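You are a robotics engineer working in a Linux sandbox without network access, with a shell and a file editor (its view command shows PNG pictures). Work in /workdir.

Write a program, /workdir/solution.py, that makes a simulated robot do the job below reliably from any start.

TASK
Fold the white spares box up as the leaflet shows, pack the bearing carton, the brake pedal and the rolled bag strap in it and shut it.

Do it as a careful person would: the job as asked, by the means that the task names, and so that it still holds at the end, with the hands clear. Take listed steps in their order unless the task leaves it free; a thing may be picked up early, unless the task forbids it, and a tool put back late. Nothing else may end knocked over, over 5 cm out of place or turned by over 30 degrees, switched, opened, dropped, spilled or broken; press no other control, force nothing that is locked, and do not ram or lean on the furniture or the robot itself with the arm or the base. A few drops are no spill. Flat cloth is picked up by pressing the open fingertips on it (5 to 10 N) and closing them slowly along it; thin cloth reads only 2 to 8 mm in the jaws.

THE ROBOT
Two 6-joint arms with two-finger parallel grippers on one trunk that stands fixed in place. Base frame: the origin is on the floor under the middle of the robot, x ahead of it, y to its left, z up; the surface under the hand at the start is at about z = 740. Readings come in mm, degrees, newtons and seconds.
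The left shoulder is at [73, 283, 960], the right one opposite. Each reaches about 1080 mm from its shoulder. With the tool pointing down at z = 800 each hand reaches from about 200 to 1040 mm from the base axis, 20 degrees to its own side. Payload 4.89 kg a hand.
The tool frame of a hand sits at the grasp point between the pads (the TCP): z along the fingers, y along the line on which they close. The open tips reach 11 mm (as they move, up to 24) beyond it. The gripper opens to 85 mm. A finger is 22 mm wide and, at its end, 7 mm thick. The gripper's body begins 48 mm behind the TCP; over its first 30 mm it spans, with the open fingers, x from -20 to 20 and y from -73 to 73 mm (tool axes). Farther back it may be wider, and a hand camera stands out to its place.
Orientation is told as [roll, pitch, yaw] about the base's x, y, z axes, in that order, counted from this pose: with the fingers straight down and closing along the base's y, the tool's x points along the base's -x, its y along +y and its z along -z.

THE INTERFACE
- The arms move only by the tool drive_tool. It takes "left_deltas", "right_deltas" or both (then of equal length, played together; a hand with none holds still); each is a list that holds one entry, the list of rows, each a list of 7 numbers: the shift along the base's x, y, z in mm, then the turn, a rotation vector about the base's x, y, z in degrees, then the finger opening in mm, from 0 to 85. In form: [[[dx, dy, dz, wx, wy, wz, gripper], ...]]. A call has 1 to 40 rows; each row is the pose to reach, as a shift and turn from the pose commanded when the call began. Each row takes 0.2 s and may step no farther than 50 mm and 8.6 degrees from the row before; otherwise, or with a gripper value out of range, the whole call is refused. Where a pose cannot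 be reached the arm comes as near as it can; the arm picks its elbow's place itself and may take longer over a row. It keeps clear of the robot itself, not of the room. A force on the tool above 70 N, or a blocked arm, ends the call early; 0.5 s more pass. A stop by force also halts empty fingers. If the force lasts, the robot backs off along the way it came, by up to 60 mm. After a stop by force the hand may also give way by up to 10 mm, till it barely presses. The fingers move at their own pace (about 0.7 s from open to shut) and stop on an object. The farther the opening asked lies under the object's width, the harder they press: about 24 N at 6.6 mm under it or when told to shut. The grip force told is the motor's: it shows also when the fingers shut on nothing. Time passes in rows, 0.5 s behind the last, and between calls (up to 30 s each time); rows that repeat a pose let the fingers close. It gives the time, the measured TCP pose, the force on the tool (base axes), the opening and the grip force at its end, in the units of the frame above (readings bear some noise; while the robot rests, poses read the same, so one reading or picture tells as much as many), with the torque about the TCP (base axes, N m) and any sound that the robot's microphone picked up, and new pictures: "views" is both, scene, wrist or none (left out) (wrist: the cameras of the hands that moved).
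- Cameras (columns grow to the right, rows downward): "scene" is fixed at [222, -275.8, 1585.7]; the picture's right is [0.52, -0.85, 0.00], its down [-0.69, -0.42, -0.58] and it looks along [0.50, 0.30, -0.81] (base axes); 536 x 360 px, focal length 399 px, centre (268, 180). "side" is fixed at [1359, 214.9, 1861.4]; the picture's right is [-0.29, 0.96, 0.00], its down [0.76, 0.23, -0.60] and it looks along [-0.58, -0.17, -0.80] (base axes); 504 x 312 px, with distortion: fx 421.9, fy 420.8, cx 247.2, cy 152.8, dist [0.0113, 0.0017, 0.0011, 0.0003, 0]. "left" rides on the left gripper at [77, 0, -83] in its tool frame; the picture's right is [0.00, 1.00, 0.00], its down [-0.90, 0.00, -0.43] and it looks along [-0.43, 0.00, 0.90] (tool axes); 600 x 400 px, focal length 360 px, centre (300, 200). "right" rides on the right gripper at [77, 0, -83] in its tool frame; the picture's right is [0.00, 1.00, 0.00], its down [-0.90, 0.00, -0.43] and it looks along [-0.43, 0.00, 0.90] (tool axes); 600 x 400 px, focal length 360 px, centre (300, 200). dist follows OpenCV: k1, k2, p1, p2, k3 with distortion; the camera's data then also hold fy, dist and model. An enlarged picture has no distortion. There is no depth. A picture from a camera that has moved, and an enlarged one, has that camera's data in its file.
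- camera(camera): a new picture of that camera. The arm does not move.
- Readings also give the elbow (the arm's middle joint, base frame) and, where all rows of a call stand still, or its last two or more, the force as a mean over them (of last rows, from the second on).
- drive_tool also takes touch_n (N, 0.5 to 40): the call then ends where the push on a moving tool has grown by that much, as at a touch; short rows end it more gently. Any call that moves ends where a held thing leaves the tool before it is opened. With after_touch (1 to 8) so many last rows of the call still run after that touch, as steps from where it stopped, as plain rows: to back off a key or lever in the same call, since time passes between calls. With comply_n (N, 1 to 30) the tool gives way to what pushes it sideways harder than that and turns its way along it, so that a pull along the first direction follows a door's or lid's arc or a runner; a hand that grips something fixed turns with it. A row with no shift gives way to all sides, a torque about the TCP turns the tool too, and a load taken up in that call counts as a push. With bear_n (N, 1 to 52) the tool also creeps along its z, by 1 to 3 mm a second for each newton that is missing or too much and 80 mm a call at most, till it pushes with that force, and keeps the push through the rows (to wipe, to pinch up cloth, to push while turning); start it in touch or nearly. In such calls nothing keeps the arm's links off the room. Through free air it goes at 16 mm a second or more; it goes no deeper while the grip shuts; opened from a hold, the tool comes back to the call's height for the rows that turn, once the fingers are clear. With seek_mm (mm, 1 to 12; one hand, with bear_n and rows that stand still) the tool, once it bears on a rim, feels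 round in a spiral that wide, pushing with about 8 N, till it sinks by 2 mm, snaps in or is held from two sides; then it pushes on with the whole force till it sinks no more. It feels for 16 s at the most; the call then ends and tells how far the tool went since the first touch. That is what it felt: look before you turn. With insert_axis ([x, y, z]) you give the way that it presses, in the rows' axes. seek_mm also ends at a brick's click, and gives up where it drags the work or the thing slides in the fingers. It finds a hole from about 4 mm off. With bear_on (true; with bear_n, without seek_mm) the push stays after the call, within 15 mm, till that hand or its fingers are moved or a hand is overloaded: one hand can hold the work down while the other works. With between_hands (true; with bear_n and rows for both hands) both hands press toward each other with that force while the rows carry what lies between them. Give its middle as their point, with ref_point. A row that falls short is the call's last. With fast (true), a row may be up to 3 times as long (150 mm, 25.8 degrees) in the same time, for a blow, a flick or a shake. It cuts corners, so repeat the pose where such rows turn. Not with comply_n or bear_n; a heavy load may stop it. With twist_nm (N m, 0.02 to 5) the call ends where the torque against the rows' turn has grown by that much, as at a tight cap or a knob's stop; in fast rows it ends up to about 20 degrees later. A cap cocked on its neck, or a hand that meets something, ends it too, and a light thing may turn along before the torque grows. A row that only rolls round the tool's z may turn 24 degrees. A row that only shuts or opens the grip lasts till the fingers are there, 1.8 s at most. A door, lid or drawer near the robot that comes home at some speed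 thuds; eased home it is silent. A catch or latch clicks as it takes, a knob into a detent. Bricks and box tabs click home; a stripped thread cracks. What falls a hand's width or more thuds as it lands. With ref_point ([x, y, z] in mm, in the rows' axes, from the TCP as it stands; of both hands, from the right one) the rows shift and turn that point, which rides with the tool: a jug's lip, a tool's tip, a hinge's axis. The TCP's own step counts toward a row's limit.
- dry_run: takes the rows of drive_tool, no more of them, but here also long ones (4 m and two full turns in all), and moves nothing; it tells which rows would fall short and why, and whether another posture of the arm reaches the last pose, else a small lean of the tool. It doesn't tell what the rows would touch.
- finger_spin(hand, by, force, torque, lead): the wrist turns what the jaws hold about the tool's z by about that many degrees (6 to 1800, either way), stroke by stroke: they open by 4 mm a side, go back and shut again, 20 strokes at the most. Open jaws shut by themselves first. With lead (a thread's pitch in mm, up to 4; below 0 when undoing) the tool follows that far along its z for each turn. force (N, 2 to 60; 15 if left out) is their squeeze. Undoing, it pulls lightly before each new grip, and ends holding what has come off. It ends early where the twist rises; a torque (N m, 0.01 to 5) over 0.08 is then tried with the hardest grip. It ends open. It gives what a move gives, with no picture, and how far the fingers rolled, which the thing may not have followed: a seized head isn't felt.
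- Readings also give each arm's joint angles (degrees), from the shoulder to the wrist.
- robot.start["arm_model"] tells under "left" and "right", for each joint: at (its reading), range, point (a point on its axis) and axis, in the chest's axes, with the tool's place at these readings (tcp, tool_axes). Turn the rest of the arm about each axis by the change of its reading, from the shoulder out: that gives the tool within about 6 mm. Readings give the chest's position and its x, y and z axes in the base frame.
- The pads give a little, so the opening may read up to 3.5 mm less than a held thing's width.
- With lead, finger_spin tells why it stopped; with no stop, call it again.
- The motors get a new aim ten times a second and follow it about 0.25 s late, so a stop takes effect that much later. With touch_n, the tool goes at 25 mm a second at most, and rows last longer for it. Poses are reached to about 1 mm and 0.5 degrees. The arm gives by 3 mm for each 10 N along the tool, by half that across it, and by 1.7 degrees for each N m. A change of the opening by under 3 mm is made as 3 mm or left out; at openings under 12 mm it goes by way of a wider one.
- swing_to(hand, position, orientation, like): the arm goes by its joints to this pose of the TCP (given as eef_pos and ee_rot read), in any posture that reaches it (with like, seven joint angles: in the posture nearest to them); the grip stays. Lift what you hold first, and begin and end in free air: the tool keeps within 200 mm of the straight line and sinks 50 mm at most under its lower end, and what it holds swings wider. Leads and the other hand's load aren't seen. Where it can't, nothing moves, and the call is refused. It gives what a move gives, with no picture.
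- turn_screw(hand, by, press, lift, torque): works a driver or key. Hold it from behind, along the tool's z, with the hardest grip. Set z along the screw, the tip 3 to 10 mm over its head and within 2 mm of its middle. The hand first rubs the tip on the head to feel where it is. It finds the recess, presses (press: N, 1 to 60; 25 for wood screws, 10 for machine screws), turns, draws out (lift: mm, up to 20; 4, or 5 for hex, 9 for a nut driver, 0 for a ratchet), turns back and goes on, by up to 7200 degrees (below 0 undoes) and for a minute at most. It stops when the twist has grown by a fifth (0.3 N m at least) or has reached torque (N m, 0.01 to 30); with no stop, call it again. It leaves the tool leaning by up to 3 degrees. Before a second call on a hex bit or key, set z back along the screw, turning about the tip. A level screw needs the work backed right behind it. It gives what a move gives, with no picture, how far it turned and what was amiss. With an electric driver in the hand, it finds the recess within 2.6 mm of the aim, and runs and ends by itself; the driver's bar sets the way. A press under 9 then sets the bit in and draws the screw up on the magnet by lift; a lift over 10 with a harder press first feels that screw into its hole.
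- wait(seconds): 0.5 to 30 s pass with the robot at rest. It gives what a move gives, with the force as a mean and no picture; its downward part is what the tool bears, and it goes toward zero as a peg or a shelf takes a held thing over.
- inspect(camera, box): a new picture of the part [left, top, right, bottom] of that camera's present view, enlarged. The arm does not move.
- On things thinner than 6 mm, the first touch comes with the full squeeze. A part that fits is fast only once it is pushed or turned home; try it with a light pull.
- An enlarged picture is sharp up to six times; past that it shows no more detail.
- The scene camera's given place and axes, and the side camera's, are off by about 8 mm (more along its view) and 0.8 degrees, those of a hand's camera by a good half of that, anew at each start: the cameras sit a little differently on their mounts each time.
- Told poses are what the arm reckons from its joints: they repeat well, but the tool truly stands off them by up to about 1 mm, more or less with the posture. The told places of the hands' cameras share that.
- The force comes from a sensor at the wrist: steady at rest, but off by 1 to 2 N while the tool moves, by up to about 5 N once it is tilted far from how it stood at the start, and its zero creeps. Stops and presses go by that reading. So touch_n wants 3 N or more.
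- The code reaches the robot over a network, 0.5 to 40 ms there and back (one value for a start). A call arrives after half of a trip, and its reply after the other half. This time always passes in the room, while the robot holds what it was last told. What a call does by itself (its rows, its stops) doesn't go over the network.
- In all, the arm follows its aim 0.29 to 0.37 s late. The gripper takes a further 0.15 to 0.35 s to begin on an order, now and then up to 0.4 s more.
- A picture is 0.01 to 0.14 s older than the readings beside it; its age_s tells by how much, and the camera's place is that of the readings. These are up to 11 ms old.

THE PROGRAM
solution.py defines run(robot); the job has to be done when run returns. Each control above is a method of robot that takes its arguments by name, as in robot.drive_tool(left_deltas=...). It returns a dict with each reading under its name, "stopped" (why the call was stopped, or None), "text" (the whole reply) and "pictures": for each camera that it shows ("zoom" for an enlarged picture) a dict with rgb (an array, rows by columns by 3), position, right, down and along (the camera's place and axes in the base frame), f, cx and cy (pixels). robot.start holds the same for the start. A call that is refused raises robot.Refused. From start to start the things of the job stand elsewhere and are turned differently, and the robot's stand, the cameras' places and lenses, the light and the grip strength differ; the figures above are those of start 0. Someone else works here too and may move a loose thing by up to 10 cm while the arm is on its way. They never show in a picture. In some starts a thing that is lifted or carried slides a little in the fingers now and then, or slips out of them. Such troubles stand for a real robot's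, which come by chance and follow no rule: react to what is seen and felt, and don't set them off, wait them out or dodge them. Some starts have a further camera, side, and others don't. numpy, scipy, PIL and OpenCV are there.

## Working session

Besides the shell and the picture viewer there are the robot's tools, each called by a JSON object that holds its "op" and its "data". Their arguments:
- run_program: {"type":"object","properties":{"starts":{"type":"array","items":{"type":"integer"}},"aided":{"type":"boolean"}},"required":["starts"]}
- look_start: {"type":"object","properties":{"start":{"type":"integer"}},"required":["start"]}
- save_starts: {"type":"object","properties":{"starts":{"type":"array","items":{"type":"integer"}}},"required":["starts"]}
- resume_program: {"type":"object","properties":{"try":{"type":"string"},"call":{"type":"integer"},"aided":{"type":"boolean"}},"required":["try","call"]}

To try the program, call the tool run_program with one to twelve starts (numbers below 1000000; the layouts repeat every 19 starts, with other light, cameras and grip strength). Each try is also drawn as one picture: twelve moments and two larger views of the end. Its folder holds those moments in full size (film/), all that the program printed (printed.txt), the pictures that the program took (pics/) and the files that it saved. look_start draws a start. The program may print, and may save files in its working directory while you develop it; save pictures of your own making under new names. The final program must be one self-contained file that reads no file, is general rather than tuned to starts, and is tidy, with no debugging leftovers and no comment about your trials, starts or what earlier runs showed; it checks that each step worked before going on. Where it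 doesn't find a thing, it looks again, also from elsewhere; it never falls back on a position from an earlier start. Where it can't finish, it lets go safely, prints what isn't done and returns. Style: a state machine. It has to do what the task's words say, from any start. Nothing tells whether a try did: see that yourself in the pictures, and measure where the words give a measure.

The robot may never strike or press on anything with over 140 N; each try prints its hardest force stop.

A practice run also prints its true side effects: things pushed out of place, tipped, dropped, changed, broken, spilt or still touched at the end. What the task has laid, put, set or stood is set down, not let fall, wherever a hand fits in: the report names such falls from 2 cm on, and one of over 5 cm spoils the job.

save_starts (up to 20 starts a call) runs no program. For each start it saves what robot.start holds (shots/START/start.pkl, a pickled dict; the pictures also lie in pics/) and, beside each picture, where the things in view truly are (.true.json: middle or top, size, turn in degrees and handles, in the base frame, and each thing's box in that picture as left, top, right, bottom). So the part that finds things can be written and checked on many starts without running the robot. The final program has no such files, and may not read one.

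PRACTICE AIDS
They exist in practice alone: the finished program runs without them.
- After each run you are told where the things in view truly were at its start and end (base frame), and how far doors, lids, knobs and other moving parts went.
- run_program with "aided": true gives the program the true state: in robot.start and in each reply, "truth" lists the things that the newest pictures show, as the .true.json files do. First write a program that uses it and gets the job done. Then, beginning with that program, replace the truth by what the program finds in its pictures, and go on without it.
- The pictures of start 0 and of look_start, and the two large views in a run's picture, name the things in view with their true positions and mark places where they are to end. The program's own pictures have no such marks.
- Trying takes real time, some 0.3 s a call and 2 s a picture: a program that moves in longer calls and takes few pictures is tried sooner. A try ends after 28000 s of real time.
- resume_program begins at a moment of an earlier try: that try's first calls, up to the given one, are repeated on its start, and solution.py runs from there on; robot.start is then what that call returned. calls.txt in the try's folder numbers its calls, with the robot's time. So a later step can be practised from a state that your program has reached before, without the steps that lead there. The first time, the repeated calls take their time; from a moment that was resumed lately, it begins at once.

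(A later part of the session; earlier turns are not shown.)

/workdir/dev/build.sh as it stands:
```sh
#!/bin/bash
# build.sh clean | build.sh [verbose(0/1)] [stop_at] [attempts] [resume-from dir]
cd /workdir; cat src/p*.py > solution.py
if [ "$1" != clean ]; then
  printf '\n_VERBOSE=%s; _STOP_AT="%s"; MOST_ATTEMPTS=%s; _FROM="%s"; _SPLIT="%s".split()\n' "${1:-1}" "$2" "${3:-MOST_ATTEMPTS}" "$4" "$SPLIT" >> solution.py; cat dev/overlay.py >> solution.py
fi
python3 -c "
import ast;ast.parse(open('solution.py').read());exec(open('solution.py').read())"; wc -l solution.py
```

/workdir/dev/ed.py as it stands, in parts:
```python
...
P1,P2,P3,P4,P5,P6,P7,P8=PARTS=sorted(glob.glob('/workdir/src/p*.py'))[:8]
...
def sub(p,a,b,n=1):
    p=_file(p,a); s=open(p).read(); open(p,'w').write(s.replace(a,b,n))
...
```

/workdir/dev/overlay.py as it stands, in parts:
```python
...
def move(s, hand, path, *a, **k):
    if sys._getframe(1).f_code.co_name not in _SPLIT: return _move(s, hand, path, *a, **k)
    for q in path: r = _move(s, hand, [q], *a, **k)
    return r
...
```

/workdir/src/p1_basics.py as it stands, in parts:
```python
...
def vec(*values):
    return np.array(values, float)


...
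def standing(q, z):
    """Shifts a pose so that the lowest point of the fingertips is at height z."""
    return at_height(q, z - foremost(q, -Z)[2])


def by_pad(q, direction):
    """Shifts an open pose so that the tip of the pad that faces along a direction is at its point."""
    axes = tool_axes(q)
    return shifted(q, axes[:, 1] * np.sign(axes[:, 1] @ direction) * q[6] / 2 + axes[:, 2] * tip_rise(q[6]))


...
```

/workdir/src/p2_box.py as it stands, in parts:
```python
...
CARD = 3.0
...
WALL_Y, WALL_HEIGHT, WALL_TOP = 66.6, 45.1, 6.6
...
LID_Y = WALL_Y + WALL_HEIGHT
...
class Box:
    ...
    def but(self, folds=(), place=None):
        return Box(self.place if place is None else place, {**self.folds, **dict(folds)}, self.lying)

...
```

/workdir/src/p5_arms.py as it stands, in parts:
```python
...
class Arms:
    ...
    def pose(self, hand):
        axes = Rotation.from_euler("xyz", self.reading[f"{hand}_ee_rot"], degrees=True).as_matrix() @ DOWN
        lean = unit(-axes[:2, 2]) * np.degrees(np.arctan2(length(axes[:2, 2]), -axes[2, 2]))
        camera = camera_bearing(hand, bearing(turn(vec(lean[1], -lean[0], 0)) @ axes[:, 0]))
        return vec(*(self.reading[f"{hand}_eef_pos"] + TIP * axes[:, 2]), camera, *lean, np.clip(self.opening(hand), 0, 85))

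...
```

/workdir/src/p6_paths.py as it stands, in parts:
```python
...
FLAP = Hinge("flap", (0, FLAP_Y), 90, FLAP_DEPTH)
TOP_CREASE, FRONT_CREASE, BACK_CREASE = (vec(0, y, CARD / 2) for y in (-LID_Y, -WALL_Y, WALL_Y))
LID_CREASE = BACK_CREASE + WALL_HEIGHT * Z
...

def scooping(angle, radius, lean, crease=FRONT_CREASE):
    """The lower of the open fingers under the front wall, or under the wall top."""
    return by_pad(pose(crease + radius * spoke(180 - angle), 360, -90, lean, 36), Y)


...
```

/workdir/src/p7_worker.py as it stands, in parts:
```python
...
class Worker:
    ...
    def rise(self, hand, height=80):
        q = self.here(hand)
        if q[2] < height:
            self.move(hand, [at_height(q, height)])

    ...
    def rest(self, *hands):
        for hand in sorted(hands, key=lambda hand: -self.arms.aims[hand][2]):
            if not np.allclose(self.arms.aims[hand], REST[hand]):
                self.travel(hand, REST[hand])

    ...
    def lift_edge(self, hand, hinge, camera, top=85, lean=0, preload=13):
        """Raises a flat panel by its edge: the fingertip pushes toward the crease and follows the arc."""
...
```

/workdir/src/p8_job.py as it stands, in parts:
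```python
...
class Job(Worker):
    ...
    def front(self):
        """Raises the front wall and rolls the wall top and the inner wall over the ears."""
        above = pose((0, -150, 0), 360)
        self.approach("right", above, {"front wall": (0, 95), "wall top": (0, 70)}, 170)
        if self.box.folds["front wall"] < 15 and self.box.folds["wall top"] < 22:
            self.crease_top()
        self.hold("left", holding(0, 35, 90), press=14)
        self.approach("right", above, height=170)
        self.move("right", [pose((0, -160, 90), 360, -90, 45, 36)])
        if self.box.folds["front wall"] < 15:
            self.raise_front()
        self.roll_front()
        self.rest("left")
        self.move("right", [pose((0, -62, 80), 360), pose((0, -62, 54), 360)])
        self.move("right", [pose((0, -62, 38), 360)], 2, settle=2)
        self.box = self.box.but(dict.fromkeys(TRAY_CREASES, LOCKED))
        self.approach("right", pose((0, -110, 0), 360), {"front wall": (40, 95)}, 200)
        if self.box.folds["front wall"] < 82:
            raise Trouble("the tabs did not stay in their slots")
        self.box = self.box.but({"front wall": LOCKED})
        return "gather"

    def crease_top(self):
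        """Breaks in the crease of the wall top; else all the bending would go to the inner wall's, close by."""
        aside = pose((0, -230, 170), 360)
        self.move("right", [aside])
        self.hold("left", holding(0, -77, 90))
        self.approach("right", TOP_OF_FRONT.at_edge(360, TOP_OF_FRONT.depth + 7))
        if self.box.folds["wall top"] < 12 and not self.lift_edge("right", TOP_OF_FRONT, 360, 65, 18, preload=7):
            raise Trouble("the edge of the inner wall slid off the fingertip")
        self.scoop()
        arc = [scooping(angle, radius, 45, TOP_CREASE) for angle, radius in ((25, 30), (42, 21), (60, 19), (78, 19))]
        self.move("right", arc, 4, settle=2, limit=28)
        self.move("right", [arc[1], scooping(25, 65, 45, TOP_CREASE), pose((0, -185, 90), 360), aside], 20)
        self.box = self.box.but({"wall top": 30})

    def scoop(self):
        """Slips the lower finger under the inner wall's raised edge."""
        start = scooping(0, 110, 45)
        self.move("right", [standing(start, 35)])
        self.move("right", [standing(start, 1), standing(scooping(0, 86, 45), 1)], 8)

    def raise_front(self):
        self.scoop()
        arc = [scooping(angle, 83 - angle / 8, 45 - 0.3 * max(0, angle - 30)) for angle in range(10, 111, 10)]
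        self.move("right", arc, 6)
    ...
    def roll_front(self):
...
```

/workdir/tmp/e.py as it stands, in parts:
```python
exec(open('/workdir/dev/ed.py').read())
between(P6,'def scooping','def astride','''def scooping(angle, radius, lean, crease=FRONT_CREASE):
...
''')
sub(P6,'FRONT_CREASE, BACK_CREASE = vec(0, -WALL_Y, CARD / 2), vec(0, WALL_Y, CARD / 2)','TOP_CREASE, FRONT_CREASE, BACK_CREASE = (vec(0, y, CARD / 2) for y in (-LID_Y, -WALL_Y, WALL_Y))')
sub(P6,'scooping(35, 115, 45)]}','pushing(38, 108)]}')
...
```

```bash
cd /workdir; cat src/p7_worker.py; cat dev/overlay.py
```

```text
# ---------------------------------------------------------------- seeing and handling

OVERVIEWS = [{"left": viewing(vec(x, y + 70, TABLE_Z), 520, 90), "right": viewing(vec(x, y - 70, TABLE_Z), 520, 270)}
             for x, y in ((680, 50), (560, 0), (740, 100))]
FOUND = 0.55
LOCKED = 90
GIVE = 2.3  # N for each mm that a fingertip is driven sideways into something


class Worker:
    """What the robot knows of the scene, and the small acts that the steps are made of."""

    def __init__(self, robot):
        self.arms = Arms(robot)
        self.mounts = {hand: np.zeros(6) for hand in HANDS}
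        self.levels = dict.fromkeys(HANDS, 0.0)
        self.whites, self.spares = {}, {}
        self.work_area = WORK_AREA
        self.box = self.table = self.site = self.loaded = None

    # ---- moving

    def here(self, hand):
        """The pose that a hand is told to have, in the box's frame."""
        return shifted(unplaced(self.box.place, self.arms.aims[hand]), -Z * self.levels[hand])

    def force(self, hand):
        return self.arms.force(hand) @ turn(Z * self.box.place[2])

    def move(self, hand, path, *pace, **options):
        """Drives a hand along poses in the box's frame."""
        path = [placed(self.box.place, shifted(q, Z * self.levels[hand])) for q in path]
        return self.arms.go({hand: path}, *pace, **options)

    def rise(self, hand, height=80):
        q = self.here(hand)
        if q[2] < height:
            self.move(hand, [at_height(q, height)])

    def travel(self, hand, goal):
        """Takes a hand over the box and past the standing things to a base-frame pose."""
        start, end = (at_height(q, max(q[2], TABLE_Z + 78)) for q in (self.arms.aims[hand], goal))
        ways = [low_way(hand, start, end, self.box.points("face"), 70, 30, detour)
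                for detour in ((0, 0, 0), (-80, 0, 40), (-160, 0, 100))]
        way = max(ways, key=lambda poses: min(1, margin(self.table, hand, poses[1:-1] or poses)))
        self.arms.go({hand: way[:1] + way[1:-1:2] + [way[-1], goal]}, 44, 8.3)

    def rest(self, *hands):
        for hand in sorted(hands, key=lambda hand: -self.arms.aims[hand][2]):
            if not np.allclose(self.arms.aims[hand], REST[hand]):
                self.travel(hand, REST[hand])

    def let_go(self):
        """Sets down what is held, opens the fingers and lifts both hands."""
        for hand in HANDS:
            self.arms.aims[hand][:6] = self.arms.pose(hand)[:6]
        for hand in sorted(HANDS, key=lambda hand: -self.arms.aims[hand][2]):
            if self.loaded == hand:
                self.arms.go({hand: [at_height(self.arms.aims[hand], TABLE_Z)]}, 4, touch=4)
            q, opening = self.arms.aims[hand], self.arms.opening(hand)
            if q[6] < opening - 1.5:
                q = shifted(q, opening=max(36, opening + 12))
                self.arms.go({hand: [q]}, settle=2)
            if q[2] < TABLE_Z + 200:
                back = max(drawn_back(q, 30), shifted(q, Z * 30), key=lambda q: min(25, reach_left(hand, q)))
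                self.arms.go({hand: [back, shifted(back, Z * 50)]}, 15)
        self.loaded = None

    # ---- seeing

    def look(self, hand):
        return View(self.arms.picture(hand), hand, self.mounts[hand], self.arms.balls())

    def overview(self, number):
        self.arms.go({hand: [q] for hand, q in OVERVIEWS[number].items()}, 44, 8)
        return [self.look(hand) for hand in HANDS]

    def locate(self, hand, creases=()):
        """Looks from where the hand is, and corrects the box's place and the folds of the creases named.

        The creases map to the range of angles in which each is looked for. Flat and locked ones are left alone.
        """
        view, creases = self.look(hand), dict(creases)
        bent = [name for name, angle in self.box.folds.items() if angle not in (0, LOCKED)]
        box = fit_box([view], self.box, bent)
        for crease, (low, high) in creases.items():
            box = best_fold(view, box, crease, np.arange(low, high + 1, 3))
        if creases:
            box = fit_box([view], box, list({*bent, *creases}), reaches=(4, 3, 2))
        if support(view, box) < FOUND:
            raise Trouble("the box is not as expected")
        self.box = box.but({name: 0 for name, angle in box.folds.items() if abs(angle) < 8})

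    def approach(self, hand, q, creases=(), height=HOVER):
        """Brings a hand above a pose in the box's frame, and looks before it goes down."""
        self.travel(hand, placed(self.box.place, at_height(q, height)))
        self.locate(hand, creases)

    def find_box(self):
        """Looks for the box again from high up, round its last place."""
        for number in range(len(OVERVIEWS)):
            fits = []
            for view in self.overview(number):
                box = search_box(view, self.box, 140, self.box.place[2] + np.arange(-48, 49, 4))
                box = fit_box([view], box)
                fits.append((evidence(view, box)[1].sum(), support(view, box), *box.place))
            if max(fits)[1] > FOUND:
                self.box = self.box.but(place=max(fits)[2:])
                return
        raise Trouble("the box was not found")

    def floor(self, place):
        """The height of what a spare at that place stands on."""
        point = seen_from(self.box.place, put(place, Z))
        return CARD * any(panel.covers(point) for name, panel in PANELS.items() if abs(self.box.folds[name]) < 10)

    def sight(self, spare, views, radius=np.inf):
        """Takes the spare's place from the views, within a radius of its last one; says whether it showed."""
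        last = self.spares.get(spare, vec(650, 0, 0))
        sightings = [(score, *place) for view in views
                     for score, place in spare_sightings(view, spare, self.whites[view.hand], self.floor(last), last)
                     if score > 0.48 and length(place[:2] - last[:2]) < min(radius, 600)]
        if sightings:
            _, x, y, yaw = max(sightings)
            self.spares[spare] = vec(x, y, last[2] + (0 if spare is STRAP else wrap(yaw - last[2], 180)))
        return bool(sightings)

    def find_spares(self, spares):
        """Looks for spares from high up and, if need be, from elsewhere."""
        for number in range(len(OVERVIEWS)):
            if spares:
                views = self.overview(number)
                spares = [spare for spare in spares if not self.sight(spare, views)]
        if spares:
            raise Trouble(f"the {spares[0].name} was not found")

    # ---- folding

    def hold(self, hand, q, press=18):
        """Presses the card down, without a sideways pull that would make it creep."""
        self.approach(hand, q, height=max(HOVER - 25, q[2] + 60))
        self.move(hand, [shifted(q, Z * 60)])
        free = self.force(hand)
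        if not self.move(hand, [shifted(q, -Z * 10)], 5, touch=5) or abs(self.here(hand)[2] - q[2]) > 5:
            raise Trouble("the card is not under the hand that should hold it")
        self.move(hand, [shifted(q, Z * (self.here(hand)[2] - q[2] - press) - vec(*q[4:6], 0) / 10)], 4, settle=1)
        self.move(hand, [shifted(self.here(hand), (self.force(hand) - free) * (1, 1, 0) / 2.6)], settle=1)

    def lift_edge(self, hand, hinge, camera, top=85, lean=0, preload=13):
        """Raises a flat panel by its edge: the fingertip pushes toward the crease and follows the arc."""
        start = hinge.at_edge(camera, hinge.depth + 7)
        self.move(hand, [at_height(start, 40), at_height(start, 6)], settle=1)
        free = self.force(hand)
        self.move(hand, [at_height(start, -2)], 3, settle=1)
        borne = (self.force(hand) - free)[2]
        if borne > 15:
            raise Trouble(f"something lies beside the {hinge.name}")
        if borne > 1.5:
            self.levels[hand] += borne / 3.3 - 2
        radius = hinge.depth - 5
        for _ in range(5):
            self.move(hand, [at_height(hinge.at_edge(camera, radius), -1)], 3)
            push = (self.force(hand) - free) @ hinge.out
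            if push > 12:
                break
            radius -= min(3, (14.5 - push) / GIVE)
        else:
            raise Trouble(f"the edge of the {hinge.name} was not felt")
        self.move(hand, [hinge.at_edge(camera, radius, 5)], settle=1)
        radius += ((self.force(hand) - free) @ hinge.out - preload) / GIVE
        self.move(hand, [hinge.at_edge(camera, radius, angle, lean * angle / top) for angle in range(10, top + 1, 5)])
        pull = self.force(hand) - free
        self.move(hand, [hinge.at_edge(camera, radius + 12, top, lean)], 4)
        return max(pull @ hinge.out, pull @ (hinge.out * cos(top) + Z * sin(top))) > 1.2

    def bend(self, hand, hinge, camera, top, radius, seconds):
        """Pushes a raised panel over from behind, and keeps it there while the crease sets."""
        start = hinge.under(camera, hinge.depth + 6)
        self.move(hand, [shifted(start, Z * 45), start], 15, 8)
        arc = [hinge.behind(camera, radius, angle) for angle in np.linspace(35, top, 12)]
        self.move(hand, [hinge.under(camera, 0.85 * radius)] + arc, 8, settle=1)
        if seconds:
            self.arms.wait(seconds)
        self.move(hand, [hinge.behind(camera, radius, angle) for angle in np.linspace(top, 75, 7)], 10)

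    def fold(self, hand, hinge, camera, top, radius, seconds, least, riders=()):
        """Folds a panel until it springs back to no less than the least angle. The other hand holds the box.

        Riders are the panels on it that may get bent on the way.
        """
        above = hinge.at_edge(camera, hinge.depth + 7)
        for extra in (0, 4, 8, 12):
            self.approach(hand, above, {hinge.name: (0, 115)})
            if self.box.folds[hinge.name] >= least:
                return
            if self.box.folds[hinge.name] > 25 or self.lift_edge(hand, hinge, camera):
                self.bend(hand, hinge, camera, top + extra, radius, seconds)
                self.box = self.box.but({hinge.name: 0.56 * top, **dict.fromkeys(riders, -38)})
        raise Trouble(f"the {hinge.name} does not stay folded")

    def pinch(self, hand, q):
        """Goes down astride a wall and takes hold of it."""
        self.move(hand, [shifted(q, Z * 35), q], 20)
        self.move(hand, [shifted(q, opening=0)], settle=2)
        if not 1 < self.arms.opening(hand) < 6:
            raise Trouble("the side wall is not in the fingers")

    # ---- carrying

    def obstacles(self, spare):
        """Points of the box's raised parts and of the other spares."""
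        points = np.vstack([self.box.points("face")] + [put(place, other.solid * (share, share, 1))
                           for other, place in self.spares.items() if other is not spare for share in (1, 0.5)])
        return points[points[:, 2] > TABLE_Z + 8]

    def carry(self, spare, goals, goal_floor, leans):
        """Takes a spare to the first of the goals that a hand can reach; says whether there was one."""
        for _ in range(3):
            place = self.spares[spare]
            plan = plan_carry(self.table, spare, place, self.floor(place), goals, goal_floor, self.obstacles(spare), leans)
            if plan is None:
                return False
            hand, width, start, end = plan
            self.rest(OTHER[hand])
            self.travel(hand, shifted(start, Z * 90))
            if not self.sight(spare, [self.look(hand)], 130):
                self.rest(hand)
                self.find_spares([spare])
            elif length(self.spares[spare][:2] - place[:2]) < 12 and abs(self.spares[spare][2] - place[2]) < 15:
                self.take(hand, spare, width, placed(self.spares[spare], unplaced(place, start)), end)
                return True
        raise Trouble(f"the {spare.name} does not stay in its place")

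    def take(self, hand, spare, width, start, end):
        """Picks a spare up, carries it low, sets it down and looks at it."""
        self.arms.go({hand: [shifted(start, Z * 70)]})
        if self.arms.go({hand: [start]}, touch=8):
            raise Trouble(f"the fingers met something beside the {spare.name}")
        self.arms.go({hand: [shifted(start, opening=0)]}, settle=1)
        if abs(self.arms.opening(hand) - width) > 6:
            raise Trouble(f"the {spare.name} is not in the fingers")
        self.loaded = hand
        path = low_way(hand, shifted(start, opening=0), shifted(end, opening=0), self.obstacles(spare), 36, 8)
        self.arms.go({hand: path}, 22, settle=1, carrying=True)
        self.arms.go({hand: [shifted(end, -Z * 4, 0)]}, 3, touch=4, carrying=True)
        if self.arms.aims[hand][2] > end[2] + 13:
            self.arms.go({hand: path[::-1]}, 22, carrying=True)
            raise Trouble(f"the {spare.name} met something on its way down")
        q = shifted(self.arms.aims[hand], opening=end[6])
        self.arms.go({hand: [q]}, settle=2)
        self.loaded = None
        self.arms.go({hand: [shifted(q, Z * 60), shifted(q, Z * 90, width + 22)]})
        self.spares[spare] = vec(*end[:2], self.spares[spare][2] + end[3] - start[3])
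        if not self.sight(spare, [self.look(hand)], 60):
            raise Trouble(f"the {spare.name} is not where it was set down")

    def park(self, spare, zone=False):
        """Sets a spare down outside a zone and the work area, if possible within easy reach for packing."""
        zone = zone | footprint(put(self.site, self.work_area), 60) | footprint(self.box.points("corners"), 44)
        free = ~zone & (self.table.to_edge > 45) & (self.table.to_things > 55)
        for other, place in self.spares.items():
            free &= (other is spare) | (length(MAP_POINTS[..., :2] - place[:2]) > 80)
        spots = MAP_POINTS[::3, ::3][free[::3, ::3]]
        cost = (length(spots[:, :2] - self.spares[spare][:2]) + 600 * ~handy(self.site, spots)
                + 5 * np.maximum(0, 75 - self.table.edge_room(spots)) + 3 * np.maximum(0, 90 - self.table.free_room(spots)))
        goals = [vec(*spot[:2], 215) for spot in spots[np.argsort(cost)]]
        if not self.carry(spare, goals, 0, (0, 15, 28, 38)):
            raise Trouble(f"there is no way to move the {spare.name}")



# ================================================================ DEV OVERLAY
import sys, pickle as _pk, glob as _gl, time as _tm, os as _os
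np.set_printoptions(precision=1, suppress=True, linewidth=220)
_D = dict(calls=0, truth={}, looks=[], states=[], state='', robot=None, n=0)
_print = print
def print(*a):
    with open('log.txt', 'a') as f: _print(*a, file=f)
    if str(a[0]).startswith(('Trouble', 'Not done', 'The box', 'exit')): _print(_t(), *a)
def _short(k): return ''.join(w[0] for w in k.split()) if ' ' in k else k[:2]
def _folds(f): return ' '.join('%s%.0f' % (_short(k), v) for k, v in sorted(f.items()) if abs(v) > 2)
def _t(): return '[%d %.0f]' % (_D['calls'], _D.get('t', 0))
class _Robot:
    def __init__(s, r): s.r, s.start, s.Refused = r, r.start, r.Refused
    def __getattr__(s, k):
        def call(**a):
            _D['calls'] += 1
            r = getattr(s.r, k)(**a)
            _D['t'] = r.get('t', _D.get('t', 0))
            if r.get('truth'): _D['truth'] = {t['name'].replace('white spares box ', '').replace('lid ', ''): t for t in r['truth']}
            if r.get('stopped') and not (a.get('touch_n') and 'left the tool' not in r['stopped']): print(_t(), 'STOP', r['stopped'][:110])
            for ln in r['text'].split('\n'):
                if 'sound' in ln.lower() or 'short' in ln.lower(): print(_t(), '>>', ln[:160])
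            if k == 'drive_tool':
                _D.setdefault('trace', []).append((_D['calls'], _D['state'], {x: r[x] for x in r if x not in ('pictures', 'truth')} | {'folds': _folds({k: t['now'] for k, t in _D['truth'].items() if 'now' in t and k in PANELS})}))
            return r
        return call
def _truth(box):
    T = _D['truth']
    if 'white spares box' not in T: return ''
    b = T['white spares box']
    d = seen_from(box.place, vec(*b['centre']))
    return '| true d%s yaw%+.1f %s' % (d[:2], wrap(b['yaw'] - box.place[2]), _folds({k: t['now'] for k, t in T.items() if 'now' in t and k in PANELS}))
_look = Worker.look
def look(s, hand):
    pic = s.arms.picture(hand); balls = s.arms.balls()
    _D['looks'].append(dict(call=_D['calls'], state=_D['state'], hand=hand, pic={k: v for k, v in pic.items() if k != 'rgb'}, png=cv2.imencode('.png', pic['rgb'])[1], balls=balls,
                            mount=s.mounts[hand].copy(), box=s.box and (s.box.place.copy(), dict(s.box.folds), s.box.lying), truth=_D['truth'], whites=dict(s.whites)))
    return View(pic, hand, s.mounts[hand], balls)
Worker.look = look
_support = support
def support(view, box):
    _D['support'] = v = _support(view, box); _D['fitted'] = box
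    return v
_locate = Worker.locate
def locate(s, hand, creases=(), **k):
    before = s.box.place.copy()
    try: return _locate(s, hand, creases, **k)
    finally:
        b = _D['fitted']; _D['looks'][-1]['creases'] = dict(creases)
        print(_t(), 'loc#%d' % (len(_D['looks']) - 1), hand[0], 's%.2f' % _D['support'], b.place - before, _folds({c: b.folds[c] for c in creases}), _truth(b) if _VERBOSE or _D['support'] < FOUND else '')
Worker.locate = locate
_move = Worker.move
def move(s, hand, path, *a, **k):
    if sys._getframe(1).f_code.co_name not in _SPLIT: return _move(s, hand, path, *a, **k)
    for q in path: r = _move(s, hand, [q], *a, **k)
    return r
Worker.move = move
def _after(name, text):
    f = getattr(Job, name)
    def g(s, *a, **k):
        try: r = f(s, *a, **k)
        except Trouble: r = 'TROUBLE'; raise
        finally: print(_t(), name, text(s, r, *a, **k))
        return r
    setattr(Job, name, g)
_after('hold', lambda s, r, h, q, **k: f'{h[0]} F{s.force(h)} at{unplaced(s.box.place, s.arms.pose(h))[:3] - q[:3]}')
_after('lift_edge', lambda s, r, h, hinge, *a, **k: f'{h[0]} {hinge.name} {r} level {s.levels[h]:.1f}')
_after('take', lambda s, r, h, sp, w, a, b: f'{h[0]} {sp.name} {a[:6].round()} -> {b[:4].round()} now {s.spares[sp]} {r or ""}')
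_after('roll_front', lambda s, r: r or '')
def _state(name):
    f = getattr(Job, name)
    def g(s):
        _D['state'] = name; c = _tm.process_time()
        if name == _STOP_AT: raise SystemExit
        r = f(s)
        if name == 'survey':
            print('box', s.box.place, _truth(s.box), 'site', s.site, 'mounts', *s.mounts.values(), 'spares', *s.spares.values())
            _pk.dump((s.table.__dict__, s.box.place, {sp.name: p for sp, p in s.spares.items()}), open('layout.pkl', 'wb'))
        if name != 'recover':
            s.arms.wait(0.5); d = dict(s.__dict__); arms = d.pop('arms')
            d['spares'] = {sp.name: p for sp, p in s.spares.items()}; d['table'] = s.table.__dict__; d['box'] = (s.box.place, s.box.folds, s.box.lying)
            _D['states'].append(_pk.dumps((arms.reading['t'], arms.reading['left_eef_pos'], arms.reading['right_eef_pos'], arms.aims, r, _D['calls'], d)))
        print(_t(), '=====', name, '->', r, 'cpu%.0f' % (_tm.process_time() - c))
        return r
    setattr(Job, name, g)
for _n in [*STILL_TO_DO, 'recover']: _state(_n)
_init = Job.__init__
def init(s, robot):
    _init(s, robot); st = robot.start
    if st['t'] > 0:
        for f in sorted(_gl.glob('/workdir/runs/*/states.pkl'), reverse=True):
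            for blob in _pk.load(open(f, 'rb')):
                t, pl, pr, aims, nxt, calls, d = _pk.loads(blob)
                if abs(t - st['t']) < 3 and np.allclose(np.r_[pl, pr], np.r_[st['left_eef_pos'], st['right_eef_pos']], atol=.6) and (not _FROM or _FROM in f):
                    s.__dict__.update(d); s.arms.aims = aims; s.box = Box(*d['box']); s.table = Table.__new__(Table); s.table.__dict__ = d['table']
                    s.spares = {sp: d['spares'][sp.name] for sp in SPARES}; _D['calls'] = calls
                    print('resumed', f, nxt); Job.survey = lambda s: nxt
                    return
        raise SystemExit('no saved state')
Job.__init__ = init
_run = run
def run(robot):
    try: _run(_Robot(robot))
    except SystemExit as e: print('exit', e)
    finally:
        _pk.dump(_D['looks'], open('looks.pkl', 'wb')); _pk.dump(_D['states'], open('states.pkl', 'wb')); _pk.dump(_D.get('trace', []), open('trace.pkl', 'wb'))
```

```bash
cd /workdir; cat dev/ed.py; python3 - <<'E'
exec(open('dev/ed.py').read())
sub('''        self.roll_front()
        self.rest("left")
        self.move("right", [pose((0, -62, 80), 360), pose((0, -62, 54), 360)])
        self.move("right", [pose((0, -62, 38), 360)], 2, settle=2)
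''','''        self.roll_front()
        self.move("right", [pose((0, -62, 80), 360), pose((0, -62, 54), 360)])
        self.move("right", [pose((0, -62, 38), 360)], 2, settle=2)
        self.rise("right")
        self.rest("left")
''')
sub('''        self.scoop()
        arc = [scooping(angle, radius, 45, TOP_CREASE) for angle, radius in ((25, 30), (42, 21), (60, 19), (78, 19))]
        self.move("right", arc, 4, settle=2, limit=28)
        self.move("right", [arc[1], scooping(25, 65, 45, TOP_CREASE), pose((0, -185, 90), 360), aside], 20)
        self.box = self.box.but({"wall top": 30})

    def scoop(self):
        """Slips the lower finger under the inner wall's raised edge."""
        start = scooping(0, 110, 45)
        self.move("right", [standing(start, 35)])
        self.move("right", [standing(start, 1), standing(scooping(0, 86, 45), 1)], 8)

    def raise_front(self):
        self.scoop()
''','''        self.move("right", [pose((0, -185, 90), 360), aside], 20)
        self.box = self.box.but({"wall top": 20})

    def raise_front(self):
        """Slips the lower finger under the inner wall's raised edge and lifts."""
        start = scooping(0, 110, 45)
        self.move("right", [standing(start, 35)])
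        self.move("right", [standing(start, 1), standing(scooping(0, 86, 45), 1)], 8)
''')
E
git diff 2>/dev/null | head -5; grep -n "crease_top" -A16 src/p8_job.py | sed -n 20,60p; ls dev/old
```

```text
import glob
P1,P2,P3,P4,P5,P6,P7,P8=PARTS=sorted(glob.glob('/workdir/src/p*.py'))[:8]
def _file(p,a):
    for f in [p]+PARTS:
        if a in open(f).read(): return f
    raise AssertionError(a[:80])
def sub(p,a,b,n=1):
    p=_file(p,a); s=open(p).read(); open(p,'w').write(s.replace(a,b,n))
def between(p,a,b,new):
    p=_file(p,a); s=open(p).read(); i=s.index(a); j=s.index(b,i); open(p,'w').write(s[:i]+new+s[j:])
185-        aside = pose((0, -230, 170), 360)
186-        self.move("right", [aside])
187-        self.hold("left", holding(0, -77, 90))
188-        self.approach("right", TOP_OF_FRONT.at_edge(360, TOP_OF_FRONT.depth + 7))
189-        if self.box.folds["wall top"] < 12 and not self.lift_edge("right", TOP_OF_FRONT, 360, 65, 18, preload=7):
190-            raise Trouble("the edge of the inner wall slid off the fingertip")
191-        self.scoop()
192-        arc = [scooping(angle, radius, 45, TOP_CREASE) for angle, radius in ((25, 30), (42, 21), (60, 19), (78, 19))]
193-        self.move("right", arc, 4, settle=2, limit=28)
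194-        self.move("right", [arc[1], scooping(25, 65, 45, TOP_CREASE), pose((0, -185, 90), 360), aside], 20)
195-        self.box = self.box.but({"wall top": 30})
196-
197-    def scoop(self):
198-        """Slips the lower finger under the inner wall's raised edge."""
199-        start = scooping(0, 110, 45)
e1.py
e2.py
e3.py
e4.py
e5.py
e6.py
e7.py
lib.py
ops.py
  File "<stdin>", line 2, in <module>
TypeError: sub() missing 1 required positional argument: 'b'
```

```bash
cd /workdir; python3 - <<'E'
exec(open('dev/ed.py').read())
sub(P8,'''        self.roll_front()
        self.rest("left")
        self.move("right", [pose((0, -62, 80), 360), pose((0, -62, 54), 360)])
        self.move("right", [pose((0, -62, 38), 360)], 2, settle=2)
''','''        self.roll_front()
        self.move("right", [pose((0, -62, 80), 360), pose((0, -62, 54), 360)])
        self.move("right", [pose((0, -62, 38), 360)], 2, settle=2)
        self.rise("right")
        self.rest("left")
''')
sub(P8,'''        self.scoop()
        arc = [scooping(angle, radius, 45, TOP_CREASE) for angle, radius in ((25, 30), (42, 21), (60, 19), (78, 19))]
        self.move("right", arc, 4, settle=2, limit=28)
        self.move("right", [arc[1], scooping(25, 65, 45, TOP_CREASE), pose((0, -185, 90), 360), aside], 20)
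        self.box = self.box.but({"wall top": 30})

    def scoop(self):
        """Slips the lower finger under the inner wall's raised edge."""
        start = scooping(0, 110, 45)
        self.move("right", [standing(start, 35)])
        self.move("right", [standing(start, 1), standing(scooping(0, 86, 45), 1)], 8)

    def raise_front(self):
        self.scoop()
''','''        self.move("right", [pose((0, -185, 90), 360), aside], 20)
        self.box = self.box.but({"wall top": 20})

    def raise_front(self):
        """Slips the lower finger under the inner wall's raised edge and lifts."""
        start = scooping(0, 110, 45)
        self.move("right", [standing(start, 35)])
        self.move("right", [standing(start, 1), standing(scooping(0, 86, 45), 1)], 8)
''')
sub(P8,'if self.box.folds["front wall"] < 15 and self.box.folds["wall top"] < 22:','if self.box.folds["front wall"] < 15 and self.box.folds["wall top"] < 12:')
sub(P8,'if self.box.folds["wall top"] < 12 and not self.lift_edge(','if not self.lift_edge(')
sub(P6,'''def scooping(angle, radius, lean, crease=FRONT_CREASE):
    """The lower of the open fingers under the front wall, or under the wall top."""
    return by_pad(pose(crease + radius''','''def scooping(angle, radius, lean):
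    """The lower of the open fingers under the front wall."""
    return by_pad(pose(FRONT_CREASE + radius''')
sub(P6,'TOP_CREASE, FRONT_CREASE, BACK_CREASE = (vec(0, y, CARD / 2) for y in (-LID_Y, -WALL_Y, WALL_Y))','FRONT_CREASE, BACK_CREASE = vec(0, -WALL_Y, CARD / 2), vec(0, WALL_Y, CARD / 2)')
E
grep -n "TOP_CREASE\|limit" src/*; dev/build.sh 1 "" 3
```

```text
src/p5_arms.py:72:    def go(self, paths, step=30, swing=7, settle=0, touch=None, limit=None, carrying=False):
src/p5_arms.py:73:        """Drives the hands along their paths. It says whether a touch of that force ended it; a limit is an error."""
src/p5_arms.py:80:            self.reading = self.robot.drive_tool(**deltas, **({"touch_n": touch or limit} if touch or limit else {}))
1755 solution.py
```

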